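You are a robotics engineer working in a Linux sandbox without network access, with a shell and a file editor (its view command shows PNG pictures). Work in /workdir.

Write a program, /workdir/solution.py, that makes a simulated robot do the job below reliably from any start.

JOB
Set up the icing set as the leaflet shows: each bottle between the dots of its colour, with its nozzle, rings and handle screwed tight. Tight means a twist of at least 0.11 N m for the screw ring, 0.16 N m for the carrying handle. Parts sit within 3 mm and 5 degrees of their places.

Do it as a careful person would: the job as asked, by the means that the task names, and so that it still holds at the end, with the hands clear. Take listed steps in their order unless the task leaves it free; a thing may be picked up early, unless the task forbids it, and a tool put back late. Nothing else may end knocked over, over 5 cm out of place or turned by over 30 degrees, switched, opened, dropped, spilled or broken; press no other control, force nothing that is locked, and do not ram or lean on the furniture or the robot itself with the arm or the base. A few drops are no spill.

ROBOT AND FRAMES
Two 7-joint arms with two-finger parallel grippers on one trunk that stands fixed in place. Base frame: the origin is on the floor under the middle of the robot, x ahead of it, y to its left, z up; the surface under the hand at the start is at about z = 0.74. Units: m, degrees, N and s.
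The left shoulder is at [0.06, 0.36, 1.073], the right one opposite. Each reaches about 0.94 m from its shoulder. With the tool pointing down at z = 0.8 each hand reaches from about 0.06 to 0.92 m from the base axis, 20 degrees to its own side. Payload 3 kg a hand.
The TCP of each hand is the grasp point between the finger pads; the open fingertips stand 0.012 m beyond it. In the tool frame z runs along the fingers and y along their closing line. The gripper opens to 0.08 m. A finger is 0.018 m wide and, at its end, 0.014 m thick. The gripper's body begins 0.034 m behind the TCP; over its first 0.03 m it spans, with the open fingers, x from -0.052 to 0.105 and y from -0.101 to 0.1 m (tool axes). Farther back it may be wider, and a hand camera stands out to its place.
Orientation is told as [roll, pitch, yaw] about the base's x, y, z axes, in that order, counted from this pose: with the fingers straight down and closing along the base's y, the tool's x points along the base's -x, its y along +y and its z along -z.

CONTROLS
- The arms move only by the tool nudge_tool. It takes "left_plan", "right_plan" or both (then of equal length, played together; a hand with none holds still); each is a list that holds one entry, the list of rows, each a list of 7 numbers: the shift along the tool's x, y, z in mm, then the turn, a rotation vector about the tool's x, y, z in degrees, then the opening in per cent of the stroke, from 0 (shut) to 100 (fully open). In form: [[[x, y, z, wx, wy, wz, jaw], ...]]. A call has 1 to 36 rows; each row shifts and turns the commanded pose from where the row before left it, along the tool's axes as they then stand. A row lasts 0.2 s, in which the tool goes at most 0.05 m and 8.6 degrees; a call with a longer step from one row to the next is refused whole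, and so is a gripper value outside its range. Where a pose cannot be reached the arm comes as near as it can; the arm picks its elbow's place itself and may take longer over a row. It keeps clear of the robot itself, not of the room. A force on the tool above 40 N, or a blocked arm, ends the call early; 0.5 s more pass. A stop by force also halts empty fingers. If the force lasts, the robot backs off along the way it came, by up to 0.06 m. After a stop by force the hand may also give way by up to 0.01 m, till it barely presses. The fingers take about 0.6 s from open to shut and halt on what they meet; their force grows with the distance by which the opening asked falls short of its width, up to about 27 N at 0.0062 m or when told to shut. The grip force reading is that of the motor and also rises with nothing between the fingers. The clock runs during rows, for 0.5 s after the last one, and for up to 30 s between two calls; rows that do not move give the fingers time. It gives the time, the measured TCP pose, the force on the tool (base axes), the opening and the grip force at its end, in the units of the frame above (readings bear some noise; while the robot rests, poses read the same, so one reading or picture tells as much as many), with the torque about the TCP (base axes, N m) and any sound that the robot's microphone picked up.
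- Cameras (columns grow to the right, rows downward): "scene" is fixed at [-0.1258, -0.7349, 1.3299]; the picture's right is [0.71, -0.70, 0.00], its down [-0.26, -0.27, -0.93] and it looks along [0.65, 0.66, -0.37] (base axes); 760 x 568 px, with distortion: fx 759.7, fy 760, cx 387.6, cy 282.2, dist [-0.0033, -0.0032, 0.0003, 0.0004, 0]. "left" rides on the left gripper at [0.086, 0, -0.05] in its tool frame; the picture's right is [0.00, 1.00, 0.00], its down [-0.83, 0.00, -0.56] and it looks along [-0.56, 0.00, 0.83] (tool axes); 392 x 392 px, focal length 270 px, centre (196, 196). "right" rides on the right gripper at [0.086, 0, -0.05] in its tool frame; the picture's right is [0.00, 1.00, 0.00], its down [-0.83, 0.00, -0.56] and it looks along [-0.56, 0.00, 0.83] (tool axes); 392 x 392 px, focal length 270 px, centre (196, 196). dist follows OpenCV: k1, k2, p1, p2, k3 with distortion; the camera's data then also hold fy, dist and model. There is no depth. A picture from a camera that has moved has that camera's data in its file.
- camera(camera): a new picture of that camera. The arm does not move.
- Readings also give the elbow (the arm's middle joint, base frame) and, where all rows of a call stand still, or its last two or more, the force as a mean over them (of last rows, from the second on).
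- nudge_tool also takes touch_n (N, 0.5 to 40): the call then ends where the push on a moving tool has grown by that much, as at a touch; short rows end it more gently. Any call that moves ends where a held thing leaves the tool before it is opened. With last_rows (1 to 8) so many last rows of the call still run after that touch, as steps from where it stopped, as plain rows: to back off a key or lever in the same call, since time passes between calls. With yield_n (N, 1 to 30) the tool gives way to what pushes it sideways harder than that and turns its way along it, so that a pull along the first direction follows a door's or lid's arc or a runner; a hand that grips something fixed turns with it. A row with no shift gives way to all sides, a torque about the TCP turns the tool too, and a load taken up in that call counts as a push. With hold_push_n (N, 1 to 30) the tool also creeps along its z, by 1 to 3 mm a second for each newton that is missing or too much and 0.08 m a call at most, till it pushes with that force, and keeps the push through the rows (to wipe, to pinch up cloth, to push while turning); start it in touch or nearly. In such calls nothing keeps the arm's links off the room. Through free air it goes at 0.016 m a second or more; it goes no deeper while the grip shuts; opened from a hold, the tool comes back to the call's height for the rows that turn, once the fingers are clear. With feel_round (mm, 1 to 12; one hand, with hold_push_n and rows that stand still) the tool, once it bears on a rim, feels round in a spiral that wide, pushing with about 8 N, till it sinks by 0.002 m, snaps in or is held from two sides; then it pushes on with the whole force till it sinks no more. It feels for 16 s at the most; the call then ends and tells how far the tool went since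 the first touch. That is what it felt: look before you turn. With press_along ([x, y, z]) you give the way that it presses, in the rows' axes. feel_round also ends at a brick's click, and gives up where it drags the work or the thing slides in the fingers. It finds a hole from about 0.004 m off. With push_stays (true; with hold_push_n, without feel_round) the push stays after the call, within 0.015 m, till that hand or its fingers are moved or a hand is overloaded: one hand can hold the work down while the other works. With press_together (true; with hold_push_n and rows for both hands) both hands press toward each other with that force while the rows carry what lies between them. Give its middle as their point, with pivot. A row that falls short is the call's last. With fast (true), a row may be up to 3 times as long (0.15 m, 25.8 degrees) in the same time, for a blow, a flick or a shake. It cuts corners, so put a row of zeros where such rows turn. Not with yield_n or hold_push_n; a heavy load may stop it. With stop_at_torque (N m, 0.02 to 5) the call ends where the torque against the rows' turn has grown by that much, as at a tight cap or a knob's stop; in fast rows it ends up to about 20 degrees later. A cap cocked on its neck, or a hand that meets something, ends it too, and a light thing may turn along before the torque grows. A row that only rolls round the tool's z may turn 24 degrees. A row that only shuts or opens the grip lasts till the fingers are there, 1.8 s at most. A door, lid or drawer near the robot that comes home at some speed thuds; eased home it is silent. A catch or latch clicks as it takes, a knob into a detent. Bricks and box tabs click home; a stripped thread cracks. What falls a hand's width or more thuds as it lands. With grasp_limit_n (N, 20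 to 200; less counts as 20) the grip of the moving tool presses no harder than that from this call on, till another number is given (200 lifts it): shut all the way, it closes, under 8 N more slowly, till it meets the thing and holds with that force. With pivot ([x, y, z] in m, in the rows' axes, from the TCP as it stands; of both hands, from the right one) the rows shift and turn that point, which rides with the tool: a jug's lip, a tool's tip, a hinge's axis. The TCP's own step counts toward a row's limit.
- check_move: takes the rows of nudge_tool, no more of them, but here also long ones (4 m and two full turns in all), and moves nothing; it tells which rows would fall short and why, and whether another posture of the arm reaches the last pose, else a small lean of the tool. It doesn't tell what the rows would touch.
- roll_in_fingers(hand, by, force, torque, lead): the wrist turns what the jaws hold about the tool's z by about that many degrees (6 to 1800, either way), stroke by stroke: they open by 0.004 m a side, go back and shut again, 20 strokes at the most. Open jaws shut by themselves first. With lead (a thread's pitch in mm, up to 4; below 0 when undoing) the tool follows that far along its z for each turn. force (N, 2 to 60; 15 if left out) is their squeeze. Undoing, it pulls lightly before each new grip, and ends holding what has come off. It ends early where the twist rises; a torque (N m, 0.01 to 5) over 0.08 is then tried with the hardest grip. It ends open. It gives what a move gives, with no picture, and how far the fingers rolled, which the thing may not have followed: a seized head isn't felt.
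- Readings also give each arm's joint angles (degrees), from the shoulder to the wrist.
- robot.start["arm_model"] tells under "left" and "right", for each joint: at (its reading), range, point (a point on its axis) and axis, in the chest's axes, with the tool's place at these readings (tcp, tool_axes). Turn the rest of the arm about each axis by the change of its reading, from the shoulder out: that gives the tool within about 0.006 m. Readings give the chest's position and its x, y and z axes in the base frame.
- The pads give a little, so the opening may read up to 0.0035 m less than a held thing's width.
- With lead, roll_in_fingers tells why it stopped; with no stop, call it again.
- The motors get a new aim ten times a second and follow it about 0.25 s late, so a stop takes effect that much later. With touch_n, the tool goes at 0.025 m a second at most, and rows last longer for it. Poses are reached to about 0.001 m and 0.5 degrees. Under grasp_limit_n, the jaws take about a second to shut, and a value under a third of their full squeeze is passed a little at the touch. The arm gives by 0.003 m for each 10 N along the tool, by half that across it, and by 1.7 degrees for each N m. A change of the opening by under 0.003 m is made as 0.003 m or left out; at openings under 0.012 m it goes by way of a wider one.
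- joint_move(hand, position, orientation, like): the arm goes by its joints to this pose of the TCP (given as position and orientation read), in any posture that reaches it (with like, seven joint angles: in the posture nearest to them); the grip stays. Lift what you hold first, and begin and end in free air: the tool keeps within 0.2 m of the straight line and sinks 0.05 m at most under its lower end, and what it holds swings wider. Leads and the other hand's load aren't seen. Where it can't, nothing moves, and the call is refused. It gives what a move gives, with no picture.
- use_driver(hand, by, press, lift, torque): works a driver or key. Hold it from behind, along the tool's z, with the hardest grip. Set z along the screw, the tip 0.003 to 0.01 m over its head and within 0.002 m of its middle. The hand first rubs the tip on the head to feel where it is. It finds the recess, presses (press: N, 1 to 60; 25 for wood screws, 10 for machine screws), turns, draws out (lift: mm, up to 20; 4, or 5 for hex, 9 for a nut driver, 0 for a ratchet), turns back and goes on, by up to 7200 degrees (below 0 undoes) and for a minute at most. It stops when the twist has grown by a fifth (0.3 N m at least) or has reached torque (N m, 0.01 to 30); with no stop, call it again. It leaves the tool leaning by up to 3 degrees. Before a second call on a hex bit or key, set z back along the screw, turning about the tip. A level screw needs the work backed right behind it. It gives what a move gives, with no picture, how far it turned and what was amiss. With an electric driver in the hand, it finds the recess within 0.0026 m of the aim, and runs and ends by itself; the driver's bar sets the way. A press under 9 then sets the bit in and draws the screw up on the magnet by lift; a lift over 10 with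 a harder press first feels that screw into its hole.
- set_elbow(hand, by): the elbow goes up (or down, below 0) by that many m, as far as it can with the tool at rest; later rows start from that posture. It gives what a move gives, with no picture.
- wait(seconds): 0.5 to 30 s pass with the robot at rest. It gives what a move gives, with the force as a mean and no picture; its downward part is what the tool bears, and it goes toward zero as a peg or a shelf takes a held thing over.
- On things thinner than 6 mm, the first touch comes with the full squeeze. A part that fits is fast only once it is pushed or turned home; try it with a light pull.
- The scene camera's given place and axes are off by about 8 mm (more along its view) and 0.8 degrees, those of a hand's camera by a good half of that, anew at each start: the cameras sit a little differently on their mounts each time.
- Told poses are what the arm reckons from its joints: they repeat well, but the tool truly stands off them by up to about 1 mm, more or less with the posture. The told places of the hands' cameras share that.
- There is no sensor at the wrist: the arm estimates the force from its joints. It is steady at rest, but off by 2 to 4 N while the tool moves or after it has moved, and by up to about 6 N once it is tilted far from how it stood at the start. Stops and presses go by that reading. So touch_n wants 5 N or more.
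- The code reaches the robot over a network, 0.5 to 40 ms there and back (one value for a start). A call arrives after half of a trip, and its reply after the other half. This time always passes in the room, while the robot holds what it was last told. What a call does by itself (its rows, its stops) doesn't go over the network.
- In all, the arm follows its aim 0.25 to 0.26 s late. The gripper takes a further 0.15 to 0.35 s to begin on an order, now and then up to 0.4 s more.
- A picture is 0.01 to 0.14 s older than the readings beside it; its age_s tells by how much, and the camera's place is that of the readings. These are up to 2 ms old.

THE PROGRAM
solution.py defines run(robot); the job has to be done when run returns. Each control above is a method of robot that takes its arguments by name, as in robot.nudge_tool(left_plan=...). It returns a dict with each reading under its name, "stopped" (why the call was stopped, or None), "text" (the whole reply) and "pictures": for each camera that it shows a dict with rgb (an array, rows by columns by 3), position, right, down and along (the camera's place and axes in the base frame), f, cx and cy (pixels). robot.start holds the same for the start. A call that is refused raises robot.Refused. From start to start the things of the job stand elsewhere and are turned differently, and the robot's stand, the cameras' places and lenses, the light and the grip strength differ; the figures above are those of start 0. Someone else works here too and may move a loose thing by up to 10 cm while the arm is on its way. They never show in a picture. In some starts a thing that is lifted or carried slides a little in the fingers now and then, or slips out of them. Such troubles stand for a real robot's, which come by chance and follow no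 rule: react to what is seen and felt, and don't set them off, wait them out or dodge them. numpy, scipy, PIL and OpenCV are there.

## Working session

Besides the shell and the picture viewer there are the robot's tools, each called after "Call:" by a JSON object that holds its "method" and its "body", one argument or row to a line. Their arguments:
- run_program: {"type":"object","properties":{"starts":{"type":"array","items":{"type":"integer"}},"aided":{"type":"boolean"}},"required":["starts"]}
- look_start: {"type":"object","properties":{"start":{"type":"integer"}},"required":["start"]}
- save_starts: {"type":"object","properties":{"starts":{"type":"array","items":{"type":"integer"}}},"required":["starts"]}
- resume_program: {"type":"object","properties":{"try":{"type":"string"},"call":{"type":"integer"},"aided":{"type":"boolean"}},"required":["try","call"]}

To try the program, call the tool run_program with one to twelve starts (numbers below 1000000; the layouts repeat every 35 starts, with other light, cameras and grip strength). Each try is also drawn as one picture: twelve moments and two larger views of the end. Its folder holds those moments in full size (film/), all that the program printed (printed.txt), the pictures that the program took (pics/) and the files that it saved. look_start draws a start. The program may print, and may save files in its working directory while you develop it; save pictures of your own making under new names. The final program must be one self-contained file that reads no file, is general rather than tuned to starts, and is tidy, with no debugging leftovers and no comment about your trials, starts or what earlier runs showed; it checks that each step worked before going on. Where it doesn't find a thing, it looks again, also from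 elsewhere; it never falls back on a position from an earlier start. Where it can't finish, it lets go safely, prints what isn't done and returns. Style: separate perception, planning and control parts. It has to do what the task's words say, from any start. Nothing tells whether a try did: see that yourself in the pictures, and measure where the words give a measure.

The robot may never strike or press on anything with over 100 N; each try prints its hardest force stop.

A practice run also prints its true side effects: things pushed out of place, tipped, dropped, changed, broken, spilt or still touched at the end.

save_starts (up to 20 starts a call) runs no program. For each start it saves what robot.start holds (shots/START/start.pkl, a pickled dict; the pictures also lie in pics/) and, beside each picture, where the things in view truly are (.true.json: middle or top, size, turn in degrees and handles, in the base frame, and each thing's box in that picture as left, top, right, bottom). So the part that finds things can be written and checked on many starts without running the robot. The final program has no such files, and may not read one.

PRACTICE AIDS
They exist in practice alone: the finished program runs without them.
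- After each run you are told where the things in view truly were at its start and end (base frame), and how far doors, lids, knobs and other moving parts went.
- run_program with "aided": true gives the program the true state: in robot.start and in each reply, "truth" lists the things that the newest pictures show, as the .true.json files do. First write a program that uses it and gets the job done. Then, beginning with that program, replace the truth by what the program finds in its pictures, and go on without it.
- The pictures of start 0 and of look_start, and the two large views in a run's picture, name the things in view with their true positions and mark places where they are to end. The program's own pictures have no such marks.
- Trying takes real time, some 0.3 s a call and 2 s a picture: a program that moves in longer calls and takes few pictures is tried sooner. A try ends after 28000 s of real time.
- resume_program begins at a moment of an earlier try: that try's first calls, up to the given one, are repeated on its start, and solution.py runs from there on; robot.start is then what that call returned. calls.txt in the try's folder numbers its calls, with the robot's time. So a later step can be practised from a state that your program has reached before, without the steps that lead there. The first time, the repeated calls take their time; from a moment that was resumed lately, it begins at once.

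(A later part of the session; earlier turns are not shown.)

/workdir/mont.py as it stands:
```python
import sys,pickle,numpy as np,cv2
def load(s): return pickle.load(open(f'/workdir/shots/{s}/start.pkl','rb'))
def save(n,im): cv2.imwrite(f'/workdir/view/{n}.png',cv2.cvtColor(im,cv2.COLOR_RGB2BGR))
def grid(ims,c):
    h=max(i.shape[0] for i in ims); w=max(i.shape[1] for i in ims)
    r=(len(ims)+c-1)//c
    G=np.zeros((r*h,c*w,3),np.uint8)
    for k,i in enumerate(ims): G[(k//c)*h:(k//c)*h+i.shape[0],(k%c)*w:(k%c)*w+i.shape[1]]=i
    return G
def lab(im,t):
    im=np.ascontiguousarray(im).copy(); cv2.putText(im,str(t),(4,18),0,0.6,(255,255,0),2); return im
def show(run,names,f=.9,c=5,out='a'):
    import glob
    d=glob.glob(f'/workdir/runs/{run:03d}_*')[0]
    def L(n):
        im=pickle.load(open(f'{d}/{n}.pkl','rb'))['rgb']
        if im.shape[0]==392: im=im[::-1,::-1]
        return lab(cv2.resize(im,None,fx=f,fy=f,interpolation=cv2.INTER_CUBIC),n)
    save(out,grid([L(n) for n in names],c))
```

Call:
{"method": "run_program", "body": {
  "starts": [35,38,43,47,49,55,60,61,62,69],
  "aided": true
}}

```text
start 35: the program ran to its end; ended at 63 s after 56 calls; force stops 0; side effects: none; picture: runs/011_start35/film.png
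truly, at the start (base frame, m): marble caddy middle [0.558, 0.251, 0.764], turned -98.0 degrees; chocolate icing bottle middle [0.751, 0.538, 0.789], turned 71.0 degrees; silver star nozzle middle [0.73, -0.03, 0.767], turned -90.0 degrees; pink icing bottle middle [0.702, 0.339, 0.789], turned -92.0 degrees; gold round nozzle middle [0.73, 0.08, 0.767], turned -90.0 degrees; green icing bottle middle [0.531, 0.454, 0.789], turned 160.0 degrees; blue leaf nozzle middle [0.73, 0.025, 0.767], turned -90.0 degrees; screw ring middle [0.599, 0.081, 0.747], turned 47.0 degrees; screw ring middle [0.511, 0.079, 0.747], turned -75.0 degrees; screw ring middle [0.659, 0.037, 0.747], turned -73.0 degrees; carrying handle middle [0.672, -0.088, 0.754], turned 8.0 degrees; nozzle rack middle [0.73, -0.005, 0.753], turned -90.0 degrees
truly, at the end (base frame, m): marble caddy middle [0.558, 0.251, 0.764], turned -98.0 degrees; chocolate icing bottle middle [0.751, 0.538, 0.789], turned 71.0 degrees; silver star nozzle middle [0.73, -0.03, 0.767], turned -90.0 degrees; pink icing bottle middle [0.702, 0.339, 0.789], turned -92.0 degrees; gold round nozzle middle [0.73, 0.08, 0.767], turned -90.0 degrees; green icing bottle middle [0.531, 0.454, 0.789], turned 160.0 degrees; blue leaf nozzle middle [0.73, 0.025, 0.767], turned -90.0 degrees; screw ring middle [0.599, 0.081, 0.747], turned 47.0 degrees; screw ring middle [0.511, 0.079, 0.747], turned -75.0 degrees; screw ring middle [0.659, 0.037, 0.747], turned -73.0 degrees; carrying handle middle [0.672, -0.088, 0.754], turned 8.0 degrees

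start 38: the program ran to its end; ended at 59 s after 54 calls; force stops 0; side effects: none; picture: runs/011_start38/film.png
truly, at the start (base frame, m): marble caddy middle [0.62, 0.167, 0.764], turned 2.0 degrees; chocolate icing bottle middle [0.698, 0.422, 0.789], turned -66.0 degrees; silver star nozzle middle [0.694, -0.171, 0.767], turned -94.0 degrees; pink icing bottle middle [0.696, 0.346, 0.789], turned -100.0 degrees; gold round nozzle middle [0.701, -0.061, 0.767], turned -94.0 degrees; green icing bottle middle [0.451, 0.266, 0.789], turned -124.0 degrees; blue leaf nozzle middle [0.698, -0.116, 0.767], turned -94.0 degrees; screw ring middle [0.576, 0.018, 0.747], turned -66.0 degrees; screw ring middle [0.585, -0.067, 0.747], turned -121.0 degrees; screw ring middle [0.552, -0.159, 0.747], turned -118.0 degrees; carrying handle middle [0.711, -0.232, 0.762], turned -85.0 degrees; icing set leaflet middle [0.844, 0.256, 0.873], turned -91.0 degrees; nozzle rack middle [0.696, -0.146, 0.753], turned -94.0 degrees
truly, at the end (base frame, m): marble caddy middle [0.62, 0.167, 0.764], turned 2.0 degrees; chocolate icing bottle middle [0.698, 0.422, 0.789], turned -66.0 degrees; silver star nozzle middle [0.694, -0.171, 0.767], turned -94.0 degrees; pink icing bottle middle [0.696, 0.346, 0.789], turned -100.0 degrees; blue leaf nozzle middle [0.698, -0.116, 0.767], turned -94.0 degrees; screw ring middle [0.552, -0.159, 0.747], turned -118.0 degrees; carrying handle middle [0.711, -0.232, 0.762], turned -85.0 degrees

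start 43: the program ran to its end; ended at 68 s after 54 calls; force stops 0; side effects: none; picture: runs/011_start43/film.png
truly, at the start (base frame, m): marble caddy middle [0.583, 0.109, 0.764], turned 3.0 degrees; chocolate icing bottle middle [0.548, 0.453, 0.789], turned -134.0 degrees; silver star nozzle middle [0.791, -0.134, 0.767], turned -95.0 degrees; pink icing bottle middle [0.641, 0.259, 0.789], turned -98.0 degrees; gold round nozzle middle [0.799, -0.024, 0.767], turned -95.0 degrees; green icing bottle middle [0.547, 0.321, 0.789], turned -121.0 degrees; blue leaf nozzle middle [0.795, -0.079, 0.767], turned -95.0 degrees; screw ring middle [0.503, -0.068, 0.747], turned -57.0 degrees; screw ring middle [0.652, -0.037, 0.747], turned -102.0 degrees; screw ring middle [0.706, -0.149, 0.747], turned -97.0 degrees; carrying handle middle [0.765, -0.19, 0.76], turned -152.0 degrees; nozzle rack middle [0.793, -0.109, 0.753], turned -95.0 degrees; icing set leaflet middle [0.835, 0.32, 0.873], turned -95.0 degrees
truly, at the end (base frame, m): marble caddy middle [0.583, 0.109, 0.764], turned 3.0 degrees; chocolate icing bottle middle [0.548, 0.453, 0.789], turned -134.0 degrees; silver star nozzle middle [0.791, -0.134, 0.767], turned -95.0 degrees; pink icing bottle middle [0.641, 0.259, 0.789], turned -98.0 degrees; gold round nozzle middle [0.799, -0.024, 0.767], turned -95.0 degrees; green icing bottle middle [0.547, 0.321, 0.789], turned -121.0 degrees; blue leaf nozzle middle [0.795, -0.079, 0.767], turned -95.0 degrees; screw ring middle [0.503, -0.068, 0.747], turned -57.0 degrees; screw ring middle [0.652, -0.037, 0.747], turned -102.0 degrees; screw ring middle [0.706, -0.149, 0.747], turned -97.0 degrees; carrying handle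 middle [0.765, -0.19, 0.76], turned -152.0 degrees

start 47: the program ran to its end; ended at 62 s after 56 calls; force stops 0; side effects: none; picture: runs/011_start47/film.png
truly, at the start (base frame, m): marble caddy middle [0.501, 0.269, 0.764], turned -89.0 degrees; chocolate icing bottle middle [0.514, 0.542, 0.789], turned -103.0 degrees; silver star nozzle middle [0.669, -0.083, 0.767], turned -101.0 degrees; pink icing bottle middle [0.624, 0.475, 0.789], turned 172.0 degrees; gold round nozzle middle [0.691, 0.025, 0.767], turned -101.0 degrees; green icing bottle middle [0.641, 0.308, 0.789], turned -108.0 degrees; blue leaf nozzle middle [0.68, -0.029, 0.767], turned -101.0 degrees; screw ring middle [0.48, 0.125, 0.747], turned -121.0 degrees; screw ring middle [0.585, 0.049, 0.747], turned -177.0 degrees; screw ring middle [0.589, -0.027, 0.747], turned 171.0 degrees; carrying handle middle [0.658, -0.139, 0.824], turned -101.0 degrees; icing set leaflet middle [0.836, 0.361, 0.873], turned -99.0 degrees; nozzle rack middle [0.674, -0.058, 0.753], turned -101.0 degrees
truly, at the end (base frame, m): marble caddy middle [0.501, 0.269, 0.764], turned -89.0 degrees; chocolate icing bottle middle [0.514, 0.542, 0.789], turned -103.0 degrees; silver star nozzle middle [0.669, -0.083, 0.767], turned -101.0 degrees; pink icing bottle middle [0.624, 0.475, 0.789], turned 172.0 degrees; gold round nozzle middle [0.691, 0.025, 0.767], turned -101.0 degrees; green icing bottle middle [0.641, 0.308, 0.789], turned -108.0 degrees; blue leaf nozzle middle [0.68, -0.029, 0.767], turned -101.0 degrees; screw ring middle [0.48, 0.125, 0.747], turned -121.0 degrees; screw ring middle [0.585, 0.049, 0.747], turned -177.0 degrees; screw ring middle [0.589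, -0.027, 0.747], turned 171.0 degrees; carrying handle middle [0.658, -0.139, 0.824], turned -101.0 degrees

start 49: the program ran to its end; ended at 66 s after 55 calls; force stops 0; side effects: none; picture: runs/011_start49/film.png
truly, at the start (base frame, m): marble caddy middle [0.516, 0.118, 0.764], turned 2.0 degrees; chocolate icing bottle middle [0.64, 0.422, 0.789], turned -9.0 degrees; silver star nozzle middle [0.684, -0.127, 0.767], turned -89.0 degrees; pink icing bottle middle [0.678, 0.181, 0.789], turned -86.0 degrees; gold round nozzle middle [0.681, -0.017, 0.767], turned -89.0 degrees; green icing bottle middle [0.671, 0.262, 0.789], turned -116.0 degrees; blue leaf nozzle middle [0.683, -0.072, 0.767], turned -89.0 degrees; screw ring middle [0.52, -0.047, 0.747], turned -133.0 degrees; screw ring middle [0.528, -0.155, 0.747], turned -100.0 degrees; screw ring middle [0.57, -0.238, 0.747], turned -117.0 degrees; carrying handle middle [0.685, -0.185, 0.824], turned -89.0 degrees; icing set leaflet middle [0.857, 0.13, 0.873], turned -92.0 degrees; nozzle rack middle [0.683, -0.102, 0.753], turned -89.0 degrees
truly, at the end (base frame, m): marble caddy middle [0.516, 0.118, 0.764], turned 2.0 degrees; chocolate icing bottle middle [0.64, 0.422, 0.789], turned -9.0 degrees; silver star nozzle middle [0.684, -0.127, 0.767], turned -89.0 degrees; pink icing bottle middle [0.678, 0.181, 0.789], turned -86.0 degrees; gold round nozzle middle [0.681, -0.017, 0.767], turned -89.0 degrees; green icing bottle middle [0.671, 0.262, 0.789], turned -116.0 degrees; blue leaf nozzle middle [0.683, -0.072, 0.767], turned -89.0 degrees; screw ring middle [0.52, -0.047, 0.747], turned -133.0 degrees; screw ring middle [0.528, -0.155, 0.747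], turned -100.0 degrees; screw ring middle [0.57, -0.238, 0.747], turned -117.0 degrees; carrying handle middle [0.685, -0.185, 0.824], turned -89.0 degrees

start 55: the program ran to its end; ended at 61 s after 54 calls; force stops 0; side effects: none; picture: runs/011_start55/film.png
truly, at the start (base frame, m): marble caddy middle [0.703, 0.08, 0.764], turned -98.0 degrees; chocolate icing bottle middle [0.601, 0.342, 0.789], turned 132.0 degrees; silver star nozzle middle [0.84, -0.195, 0.767], turned -75.0 degrees; pink icing bottle middle [0.735, 0.291, 0.789], turned 63.0 degrees; gold round nozzle middle [0.811, -0.088, 0.767], turned -75.0 degrees; green icing bottle middle [0.634, 0.254, 0.789], turned -80.0 degrees; blue leaf nozzle middle [0.825, -0.142, 0.767], turned -75.0 degrees; screw ring middle [0.549, 0.026, 0.747], turned -60.0 degrees; screw ring middle [0.564, -0.112, 0.747], turned -70.0 degrees; screw ring middle [0.704, -0.206, 0.747], turned -162.0 degrees; carrying handle middle [0.86, -0.276, 0.759], turned -38.0 degrees; icing set leaflet middle [0.954, 0.241, 0.873], turned -90.0 degrees
truly, at the end (base frame, m): marble caddy middle [0.703, 0.08, 0.764], turned -98.0 degrees; chocolate icing bottle middle [0.601, 0.342, 0.789], turned 132.0 degrees; silver star nozzle middle [0.84, -0.195, 0.767], turned -75.0 degrees; pink icing bottle middle [0.735, 0.291, 0.789], turned 63.0 degrees; gold round nozzle middle [0.811, -0.088, 0.767], turned -75.0 degrees; green icing bottle middle [0.634, 0.254, 0.789], turned -80.0 degrees; blue leaf nozzle middle [0.825, -0.142, 0.767], turned -75.0 degrees; screw ring middle [0.549, 0.026, 0.747], turned -60.0 degrees; screw ring middle [0.564, -0.112, 0.747], turned -70.0 degrees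; screw ring middle [0.704, -0.206, 0.747], turned -162.0 degrees; carrying handle middle [0.86, -0.276, 0.759], turned -38.0 degrees

start 60: the program ran to its end; ended at 60 s after 55 calls; force stops 0; side effects: none; picture: runs/011_start60/film.png
truly, at the start (base frame, m): marble caddy middle [0.627, 0.204, 0.764], turned 83.0 degrees; chocolate icing bottle middle [0.745, 0.482, 0.789], turned -42.0 degrees; silver star nozzle middle [0.771, -0.116, 0.767], turned -118.0 degrees; pink icing bottle middle [0.683, 0.388, 0.789], turned -71.0 degrees; gold round nozzle middle [0.823, -0.019, 0.767], turned -118.0 degrees; green icing bottle middle [0.586, 0.362, 0.789], turned -170.0 degrees; blue leaf nozzle middle [0.797, -0.067, 0.767], turned -118.0 degrees; screw ring middle [0.617, 0.038, 0.747], turned 165.0 degrees; screw ring middle [0.552, 0.036, 0.747], turned 15.0 degrees; screw ring middle [0.522, -0.115, 0.747], turned -69.0 degrees; carrying handle middle [0.726, -0.175, 0.772], turned 29.0 degrees; icing set leaflet middle [0.903, 0.442, 0.873], turned -91.0 degrees; nozzle rack middle [0.783, -0.094, 0.753], turned -118.0 degrees
truly, at the end (base frame, m): marble caddy middle [0.627, 0.204, 0.764], turned 83.0 degrees; chocolate icing bottle middle [0.745, 0.482, 0.789], turned -42.0 degrees; silver star nozzle middle [0.771, -0.116, 0.767], turned -118.0 degrees; pink icing bottle middle [0.683, 0.388, 0.789], turned -71.0 degrees; gold round nozzle middle [0.823, -0.019, 0.767], turned -118.0 degrees; green icing bottle middle [0.586, 0.362, 0.789], turned -170.0 degrees; blue leaf nozzle middle [0.797, -0.067, 0.767], turned -118.0 degrees; screw ring middle [0.617, 0.038, 0.747], turned 165.0 degrees; screw ring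 middle [0.552, 0.036, 0.747], turned 15.0 degrees; screw ring middle [0.522, -0.115, 0.747], turned -69.0 degrees; carrying handle middle [0.726, -0.175, 0.772], turned 29.0 degrees

start 61: the program ran to its end; ended at 63 s after 54 calls; force stops 0; side effects: none; picture: runs/011_start61/film.png
truly, at the start (base frame, m): marble caddy middle [0.725, 0.193, 0.764], turned -88.0 degrees; chocolate icing bottle middle [0.629, 0.478, 0.789], turned 107.0 degrees; silver star nozzle middle [0.771, -0.122, 0.767], turned -99.0 degrees; pink icing bottle middle [0.774, 0.395, 0.789], turned -119.0 degrees; gold round nozzle middle [0.789, -0.014, 0.767], turned -99.0 degrees; green icing bottle middle [0.553, 0.347, 0.789], turned -98.0 degrees; blue leaf nozzle middle [0.78, -0.068, 0.767], turned -99.0 degrees; screw ring middle [0.691, 0.015, 0.747], turned -74.0 degrees; screw ring middle [0.659, -0.061, 0.747], turned -104.0 degrees; screw ring middle [0.689, -0.129, 0.747], turned -99.0 degrees; carrying handle middle [0.752, -0.196, 0.76], turned -79.0 degrees; icing set leaflet middle [0.948, 0.268, 0.873], turned -89.0 degrees; nozzle rack middle [0.775, -0.098, 0.753], turned -99.0 degrees
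truly, at the end (base frame, m): marble caddy middle [0.725, 0.193, 0.764], turned -88.0 degrees; chocolate icing bottle middle [0.629, 0.478, 0.789], turned 107.0 degrees; silver star nozzle middle [0.771, -0.122, 0.767], turned -99.0 degrees; pink icing bottle middle [0.774, 0.395, 0.789], turned -119.0 degrees; gold round nozzle middle [0.789, -0.014, 0.767], turned -99.0 degrees; green icing bottle middle [0.553, 0.347, 0.789], turned -98.0 degrees; blue leaf nozzle middle [0.78, -0.068, 0.767], turned -99.0 degrees; screw ring middle [0.691, 0.015, 0.747], turned -74.0 degrees; screw ring middle [0.659, -0.061, 0.747], turned -104.0 degrees; screw ring middle [0.689, -0.129, 0.747], turned -99.0 degrees; carrying handle middle [0.752, -0.196, 0.76], turned -79.0 degrees

start 62: the program ran to its end; ended at 61 s after 55 calls; force stops 0; side effects: none; picture: runs/011_start62/film.png
truly, at the start (base frame, m): marble caddy middle [0.699, 0.158, 0.764], turned -81.0 degrees; chocolate icing bottle middle [0.754, 0.422, 0.789], turned -123.0 degrees; silver star nozzle middle [0.835, -0.157, 0.767], turned -70.0 degrees; pink icing bottle middle [0.755, 0.326, 0.789], turned -79.0 degrees; gold round nozzle middle [0.798, -0.053, 0.767], turned -70.0 degrees; green icing bottle middle [0.534, 0.277, 0.789], turned -88.0 degrees; blue leaf nozzle middle [0.817, -0.105, 0.767], turned -70.0 degrees; screw ring middle [0.53, 0.03, 0.747], turned -115.0 degrees; screw ring middle [0.612, -0.102, 0.747], turned -109.0 degrees; screw ring middle [0.674, -0.044, 0.747], turned 139.0 degrees; carrying handle middle [0.861, -0.195, 0.761], turned -159.0 degrees; icing set leaflet middle [0.96, 0.228, 0.873], turned -97.0 degrees; nozzle rack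 middle [0.827, -0.133, 0.753], turned -70.0 degrees
truly, at the end (base frame, m): marble caddy middle [0.699, 0.158, 0.764], turned -81.0 degrees; chocolate icing bottle middle [0.754, 0.422, 0.789], turned -123.0 degrees; silver star nozzle middle [0.835, -0.157, 0.767], turned -70.0 degrees; pink icing bottle middle [0.755, 0.326, 0.789], turned -79.0 degrees; gold round nozzle middle [0.798, -0.053, 0.767], turned -70.0 degrees; blue leaf nozzle middle [0.817, -0.105, 0.767], turned -70.0 degrees; screw ring middle [0.612, -0.102, 0.747], turned -109.0 degrees; screw ring middle [0.674, -0.044, 0.747], turned 139.0 degrees; carrying handle middle [0.861, -0.195, 0.761], turned -159.0 degrees

start 69: the program ran to its end; ended at 69 s after 56 calls; force stops 0; side effects: none; picture: runs/011_start69/film.png
truly, at the start (base frame, m): marble caddy middle [0.52, 0.224, 0.764], turned 179.0 degrees; chocolate icing bottle middle [0.562, 0.498, 0.789], turned -85.0 degrees; silver star nozzle middle [0.743, 0.035, 0.767], turned -81.0 degrees; pink icing bottle middle [0.727, 0.382, 0.789], turned 109.0 degrees; gold round nozzle middle [0.727, 0.144, 0.767], turned -81.0 degrees; green icing bottle middle [0.745, 0.276, 0.789], turned -99.0 degrees; blue leaf nozzle middle [0.735, 0.09, 0.767], turned -81.0 degrees; screw ring middle [0.64, 0.081, 0.747], turned -107.0 degrees; screw ring middle [0.542, 0.066, 0.747], turned -90.0 degrees; screw ring middle [0.656, -0.087, 0.747], turned -79.0 degrees; carrying handle middle [0.752, -0.022, 0.824], turned -81.0 degrees; nozzle rack middle [0.74, 0.06, 0.753], turned -81.0 degrees
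truly, at the end (base frame, m): marble caddy middle [0.52, 0.224, 0.764], turned 179.0 degrees; chocolate icing bottle middle [0.562, 0.498, 0.789], turned -85.0 degrees; silver star nozzle middle [0.743, 0.035, 0.767], turned -81.0 degrees; pink icing bottle middle [0.727, 0.382, 0.789], turned 109.0 degrees; gold round nozzle middle [0.727, 0.144, 0.767], turned -81.0 degrees; green icing bottle middle [0.745, 0.276, 0.789], turned -99.0 degrees; blue leaf nozzle middle [0.735, 0.09, 0.767], turned -81.0 degrees; screw ring middle [0.64, 0.081, 0.747], turned -107.0 degrees; screw ring middle [0.542, 0.066, 0.747], turned -90.0 degrees; screw ring middle [0.656, -0.087, 0.747], turned -79.0 degrees; carrying handle middle [0.752, -0.022, 0.824], turned -81.0 degrees
```

```bash
cd /workdir; for R in $(ls -d runs/* | tail -10); do echo $R $(head -1 $R/log.txt) $(tail -1 $R/log.txt); grep -c . $R/log.txt; grep -v "stop None" $R/log.txt | grep move | cut -c1-200; done
```

```text
runs/011_start35 1798273883.4279053 70.43377637863159 62.5
2
runs/011_start38 1798273863.2738535 68.66165208816528 59.4
3
runs/011_start43 1798273883.24686 73.61798620223999 67.8
2
runs/011_start47 1798273861.5048375 70.59176301956177 62.3
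5
runs/011_start49 1798273861.48744 77.0306921005249 66.2
3
runs/011_start55 1798273905.9178903 72.0824887752533 60.7
4
runs/011_start60 1798273861.5051954 71.29213452339172 60.2
4
runs/011_start61 1798273885.4019582 71.7745144367218 63.3
2
runs/011_start62 1798273905.2738552 72.53243255615234 61.4
3
runs/011_start69 1798273884.4617758 77.49119973182678 69.3
5
```

```bash
cd /workdir; cat >> mont.py <<'EOF'
import glob,os
def P(run,start,n): return pickle.load(open(f'/workdir/runs/{run:03d}_start{start}/{n}.pkl','rb'))
def flip(im,f=1): return cv2.resize(np.ascontiguousarray(im[::-1,::-1]),None,fx=f,fy=f,interpolation=cv2.INTER_CUBIC if f>1 else cv2.INTER_AREA)
EOF
python -c "
from mont import *
save('a',grid([lab(flip(P(11,s,n)['rgb'],.6),f'{s} {n}') for s in (38,43,47,55,61,62) for n in ['sl0','sl1','sr1','sr0','ochoc','oscre','osilv','ocarr']],8))"
```

```text
(no output)
```

View /workdir/view/a.png

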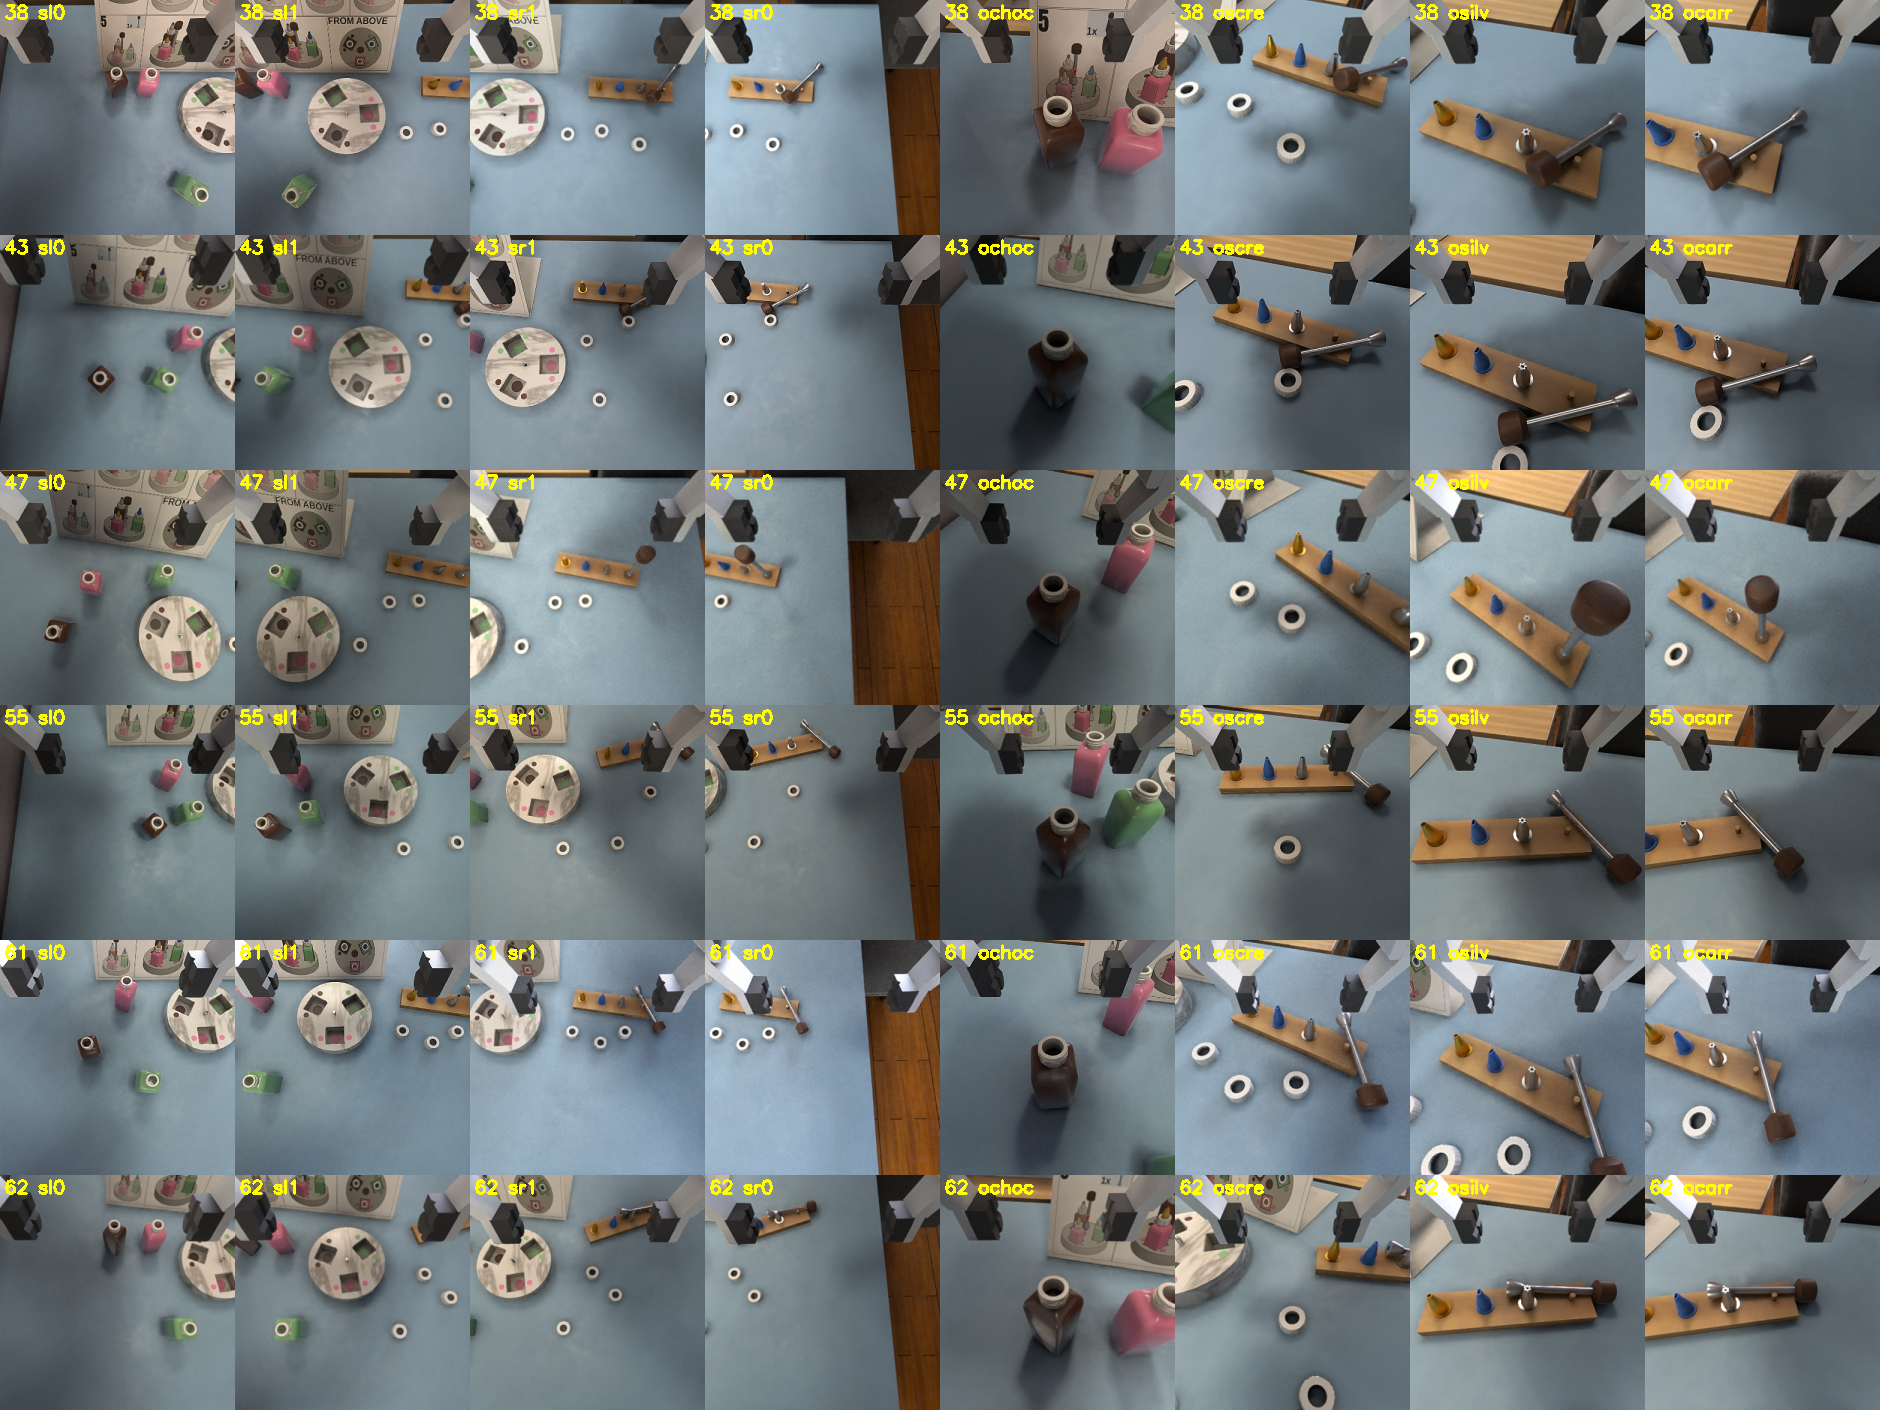

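```bash
cd /workdir && ls && ls dev runs runs/011_start35 && cat mont.py && cat dev/base1.py && cat solution.py
```

```text
dev
mont.py
pics
runs
shots
solution.py
start0
view
dev:
a1.py
a2.py
a3.py
base0.py
base1.py
cal1.npy

runs:
002_start1
004_start1
005_start1
006_start1
007_start1
008_start1
009_start1
010_start1
011_start35
011_start38
011_start43
011_start47
011_start49
011_start55
011_start60
011_start61
011_start62
011_start69

runs/011_start35:
calls.txt
cl0.pkl
cl1.pkl
cl2.pkl
cl3.pkl
cr0.pkl
cr1.pkl
cr2.pkl
cr3.pkl
film
film.png
log.txt
ocarr.pkl
ochoc.pkl
ogold.pkl
ogree.pkl
opink.pkl
oscre.pkl
osilv.pkl
pics
printed.txt
sl0.pkl
sl1.pkl
solution.py
sr0.pkl
sr1.pkl
import sys,pickle,numpy as np,cv2
def load(s): return pickle.load(open(f'/workdir/shots/{s}/start.pkl','rb'))
def save(n,im): cv2.imwrite(f'/workdir/view/{n}.png',cv2.cvtColor(im,cv2.COLOR_RGB2BGR))
def grid(ims,c):
    h=max(i.shape[0] for i in ims); w=max(i.shape[1] for i in ims)
    r=(len(ims)+c-1)//c
    G=np.zeros((r*h,c*w,3),np.uint8)
    for k,i in enumerate(ims): G[(k//c)*h:(k//c)*h+i.shape[0],(k%c)*w:(k%c)*w+i.shape[1]]=i
    return G
def lab(im,t):
    im=np.ascontiguousarray(im).copy(); cv2.putText(im,str(t),(4,18),0,0.6,(255,255,0),2); return im
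def show(run,names,f=.9,c=5,out='a'):
    import glob
    d=glob.glob(f'/workdir/runs/{run:03d}_*')[0]
    def L(n):
        im=pickle.load(open(f'{d}/{n}.pkl','rb'))['rgb']
        if im.shape[0]==392: im=im[::-1,::-1]
        return lab(cv2.resize(im,None,fx=f,fy=f,interpolation=cv2.INTER_CUBIC),n)
    save(out,grid([L(n) for n in names],c))
import glob,os
def P(run,start,n): return pickle.load(open(f'/workdir/runs/{run:03d}_start{start}/{n}.pkl','rb'))
def flip(im,f=1): return cv2.resize(np.ascontiguousarray(im[::-1,::-1]),None,fx=f,fy=f,interpolation=cv2.INTER_CUBIC if f>1 else cv2.INTER_AREA)
import numpy as np, cv2, time, pickle
from scipy.spatial.transform import Rotation as Rot
R0=np.diag([-1.,1,-1])
_f=None
def print(*a):
    global _f
    if _f is None: _f=open('log.txt','w')
    _f.write(' '.join(str(x) for x in a)+'\n'); _f.flush()
def rpy2R(o): return Rot.from_euler('xyz',o,degrees=True).as_matrix()@R0
def down(yaw=0,pitch=0,roll=0): return rpy2R([roll,pitch,yaw])
class B:
    def __init__(s,robot):
        s.r=robot; s.last=robot.start; s.jaw={h:robot.start[h+'_opening']/0.08*100 for h in('left','right')}
        for h in s.jaw: s.jaw[h]=0. if robot.start[h+'_grasp_force']>5 else min(100.,s.jaw[h])
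        s.truth=robot.start.get('truth'); s.aim={h:s.pose(h) for h in s.jaw}
    def pose(s,h): return np.array(s.last[h+'_position']),rpy2R(s.last[h+'_orientation'])
    def call(s,name,**k):
        r=getattr(s.r,name)(**k)
        if 'left_position' in r: s.last=r
        if r.get('truth'): s.truth=r['truth']
        if 'hand' in k: s.aim[k['hand']]=s.pose(k['hand'])
        return r
    def move(s,h,p1,R1=None,step=0.035,ang=7,quiet=True,**k):
        p,R=s.aim[h]; p1=np.array(p1,float)
        if R1 is None: R1=R
        w=Rot.from_matrix(R.T@R1).as_rotvec()
        m=max(np.linalg.norm(p1-p)/step,np.degrees(np.linalg.norm(w))/ang,.01)
        n=int(np.ceil(m+1.0)) if m>.3 else 1
        d=np.minimum(np.minimum(np.arange(n)+.5,n-np.arange(n)-.5)/1.2,1); 
        while d.sum()<m and n>1:
            n+=1; d=np.minimum(np.minimum(np.arange(n)+.5,n-np.arange(n)-.5)/1.2,1)
        d/=d.sum(); t=np.r_[0,np.cumsum(d)]
        rows=[[float(x) for x in[*((R@Rot.from_rotvec(w*t[i]).as_matrix()).T@(p1-p)*d[i]*1000),*np.degrees(w*d[i]),s.jaw[h]]] for i in range(n)]
        for i in range(0,len(rows),36):
            r=s.call('nudge_tool',**{h+'_plan':[rows[i:i+36]]},**k)
            if r['stopped']: break
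        q,Q=s.pose(h); e=(q-p1)*1000; ea=np.degrees(Rot.from_matrix(Q@R1.T).as_rotvec())
        s.aim[h]=(p1+.3*(q-p1),Rot.from_rotvec(np.radians(ea)*.3).as_matrix()@R1) if not r['stopped'] and np.abs(e).max()<3 else (q,Q)
        if not quiet or r['stopped'] or np.abs(e).max()>1.2: print(h,'move',np.round(p1,4),'err',np.round(e,1),'ang',np.round(ea,1),'F',r[h+'_wrist_force'],'stop',r['stopped'],'t',r['time'])
        return r
    def grip(s,h,pct,n=1,**k):
        s.jaw[h]=float(pct)
        r=s.call('nudge_tool',**{h+'_plan':[[[0,0,0,0,0,0,float(pct)]]*n]},**k)
        print(h,'grip',pct,'open',r[h+'_opening'],'gf',r[h+'_grasp_force'],'F',r[h+'_wrist_force'],r['stopped'],r['time'])
        return r
    def pic(s,c,name=None):
        r=s.call('camera',camera=c); p=r['pictures'][c]
        if name: pickle.dump(dict(p,truth=r.get('truth'),state={k:v for k,v in s.last.items() if k not in('pictures','truth')}),open(name+'.pkl','wb'))
        return p
    def look(s,h,target,dist,yaw=0,elev=56):
        R=Rot.from_euler('z',yaw,degrees=True).as_matrix()@Rot.from_euler('y',elev-56,degrees=True).as_matrix()@R0
        al=R@np.array([-.5618,0,.8272]); cam=np.array(target)-al*dist
        return cam-R@np.array([.086,0,-.05]),R
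    def fine(s,h,p,R,**k): s.move(h,p,R,quiet=False,**k)
    def push(s,h,d,step=2,**k):
        n=int(np.ceil(abs(d)/step))
        r=s.call('nudge_tool',**{h+'_plan':[[[0,0,d/n,0,0,0,s.jaw[h]]]*n]},**k); s.show(h,r); s.aim[h]=s.pose(h); return r
    def show(s,h,r):
        print('   ',r['time'],r[h+'_position'],r[h+'_orientation'],'F',r[h+'_wrist_force'],'T',r[h+'_ft_torque'],'op',r[h+'_opening'],'gf',r[h+'_grasp_force'],'stop',r['stopped'],{k:v for k,v in r.items() if not k.startswith(('left_','right_','chest','left joints','right joints')) and k not in('text','time','truth','pictures','stopped')})
    def tell(s,*ns,zmin=0):
        for t in s.truth:
            if any(n in t['name'] for n in ns) and t['centre'][2]>zmin: print('    TRUE',t['name'],t['centre'],t['yaw'],t['tilt'],t['foot_top_z'])
import numpy as np, cv2, time, pickle
from scipy.spatial.transform import Rotation as Rot
R0=np.diag([-1.,1,-1])
_f=None
def print(*a):
    global _f
    if _f is None: _f=open('log.txt','w')
    _f.write(' '.join(str(x) for x in a)+'\n'); _f.flush()
def rpy2R(o): return Rot.from_euler('xyz',o,degrees=True).as_matrix()@R0
def down(yaw=0,pitch=0,roll=0): return rpy2R([roll,pitch,yaw])
class B:
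    def __init__(s,robot):
        s.r=robot; s.last=robot.start; s.jaw={h:robot.start[h+'_opening']/0.08*100 for h in('left','right')}
        for h in s.jaw: s.jaw[h]=0. if robot.start[h+'_grasp_force']>5 else min(100.,s.jaw[h])
        s.truth=robot.start.get('truth'); s.aim={h:s.pose(h) for h in s.jaw}
    def pose(s,h): return np.array(s.last[h+'_position']),rpy2R(s.last[h+'_orientation'])
    def call(s,name,**k):
        r=getattr(s.r,name)(**k)
        if 'left_position' in r: s.last=r
        if r.get('truth'): s.truth=r['truth']
        if 'hand' in k: s.aim[k['hand']]=s.pose(k['hand'])
        return r
    def move(s,h,p1,R1=None,step=0.035,ang=7,quiet=True,**k):
        p,R=s.aim[h]; p1=np.array(p1,float)
        if R1 is None: R1=R
        w=Rot.from_matrix(R.T@R1).as_rotvec()
        m=max(np.linalg.norm(p1-p)/step,np.degrees(np.linalg.norm(w))/ang,.01)
        n=int(np.ceil(m+1.0)) if m>.3 else 1
        d=np.minimum(np.minimum(np.arange(n)+.5,n-np.arange(n)-.5)/1.2,1); 
        while d.sum()<m and n>1:
            n+=1; d=np.minimum(np.minimum(np.arange(n)+.5,n-np.arange(n)-.5)/1.2,1)
        d/=d.sum(); t=np.r_[0,np.cumsum(d)]
        rows=[[float(x) for x in[*((R@Rot.from_rotvec(w*t[i]).as_matrix()).T@(p1-p)*d[i]*1000),*np.degrees(w*d[i]),s.jaw[h]]] for i in range(n)]
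        for i in range(0,len(rows),36):
            r=s.call('nudge_tool',**{h+'_plan':[rows[i:i+36]]},**k)
            if r['stopped']: break
        q,Q=s.pose(h); e=(q-p1)*1000; ea=np.degrees(Rot.from_matrix(Q@R1.T).as_rotvec())
        s.aim[h]=(p1+.3*(q-p1),Rot.from_rotvec(np.radians(ea)*.3).as_matrix()@R1) if not r['stopped'] and np.abs(e).max()<3 else (q,Q)
        if not quiet or r['stopped'] or np.abs(e).max()>1.2: print(h,'move',np.round(p1,4),'err',np.round(e,1),'ang',np.round(ea,1),'F',r[h+'_wrist_force'],'stop',r['stopped'],'t',r['time'])
        return r
    def grip(s,h,pct,n=1,**k):
        s.jaw[h]=float(pct)
        r=s.call('nudge_tool',**{h+'_plan':[[[0,0,0,0,0,0,float(pct)]]*n]},**k)
        print(h,'grip',pct,'open',r[h+'_opening'],'gf',r[h+'_grasp_force'],'F',r[h+'_wrist_force'],r['stopped'],r['time'])
        return r
    def pic(s,c,name=None):
        r=s.call('camera',camera=c); p=r['pictures'][c]
        if name: pickle.dump(dict(p,truth=r.get('truth'),state={k:v for k,v in s.last.items() if k not in('pictures','truth')}),open(name+'.pkl','wb'))
        return p
    def look(s,h,target,dist,yaw=0,elev=56):
        R=Rot.from_euler('z',yaw,degrees=True).as_matrix()@Rot.from_euler('y',elev-56,degrees=True).as_matrix()@R0
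        al=R@np.array([-.5618,0,.8272]); cam=np.array(target)-al*dist
        return cam-R@np.array([.086,0,-.05]),R
    def fine(s,h,p,R,**k): s.move(h,p,R,quiet=False,**k)
    def push(s,h,d,step=2,**k):
        n=int(np.ceil(abs(d)/step))
        r=s.call('nudge_tool',**{h+'_plan':[[[0,0,d/n,0,0,0,s.jaw[h]]]*n]},**k); s.show(h,r); s.aim[h]=s.pose(h); return r
    def show(s,h,r):
        print('   ',r['time'],r[h+'_position'],r[h+'_orientation'],'F',r[h+'_wrist_force'],'T',r[h+'_ft_torque'],'op',r[h+'_opening'],'gf',r[h+'_grasp_force'],'stop',r['stopped'],{k:v for k,v in r.items() if not k.startswith(('left_','right_','chest','left joints','right joints')) and k not in('text','time','truth','pictures','stopped')})
    def tell(s,*ns,zmin=0):
        for t in s.truth:
            if any(n in t['name'] for n in ns) and t['centre'][2]>zmin: print('    TRUE',t['name'],t['centre'],t['yaw'],t['tilt'],t['foot_top_z'])
def run(robot):
    b=B(robot); t0=time.time(); print(t0)
    TT=b.truth
    T={t['name']:t for t in b.truth}
    PARK={'left':[.38,.45,1.05],'right':[.38,-.45,1.05]}
    c=np.array(T['marble caddy']['centre'])+[0,0,.011]
    b.move('right',PARK['right'],down())
    for h,ys,sg in(('left',(.42,.15),1),('right',(-.28,-.03),-1)):
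        for i,y in enumerate(ys):
            b.move(h,*b.look(h,[.62,y,.74],.43,elev=78),step=.045,ang=8); b.pic(h,'s%s%d'%(h[0],i))
        az=np.degrees(np.arctan2(c[1]-sg*.36,c[0]-.06))
        d=np.hypot(c[1]-sg*.36,c[0]-.06)
        views=[(40,62,.27),(0,50 if d>.7 else 72,.24),(-60,60,.25),(-120,60,.26)] if d<.76 else [(40,50,.29),(0,45,.27),(-45,50,.28),(0,52,.36)]
        for i,(ry,el,ds) in enumerate(views):
            b.move(h,*b.look(h,c,ds,yaw=az+sg*ry,elev=el),step=.045,ang=8); b.pic(h,'c%s%d'%(h[0],i))
        p,R=b.aim[h]
        b.move(h,[min(p[0],.6),p[1],1.0],down(az),step=.045,ang=8)
        b.jaw[h]=70.
        names=['green icing bottle','chocolate icing bottle','pink icing bottle'] if h=='left' else ['screw ring','gold round nozzle','silver star nozzle','carrying handle']
        for n in names:
            t=T[n]; q=np.array(t['centre']); az=np.degrees(np.arctan2(q[1]-sg*.36,q[0]-.06)); d=np.hypot(q[1]-sg*.36,q[0]-.06)
            z=.90 if 'bottle' in n else .885 if 'handle' not in n or t['tilt'] else .96
            bk=max(0,d-.78); u=np.array([np.cos(np.radians(az)),np.sin(np.radians(az)),0])
            if 'silver' in n and not T['carrying handle']['tilt']: z=.925
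            p=np.array([*q[:2],z])-bk*u
            if z>b.aim[h][0][2]: b.move(h,[*b.aim[h][0][:2],z])
            b.move(h,[*p[:2],max(z,b.aim[h][0][2])],down(az),step=.045,ang=8); b.move(h,p); b.pic(h,'o'+n[:4])
        b.jaw[h]=100.
        b.move(h,[*b.aim[h][0][:2],.97]); b.move(h,PARK[h],down(),step=.045,ang=8)
    print(time.time()-t0, b.last['time'])
```

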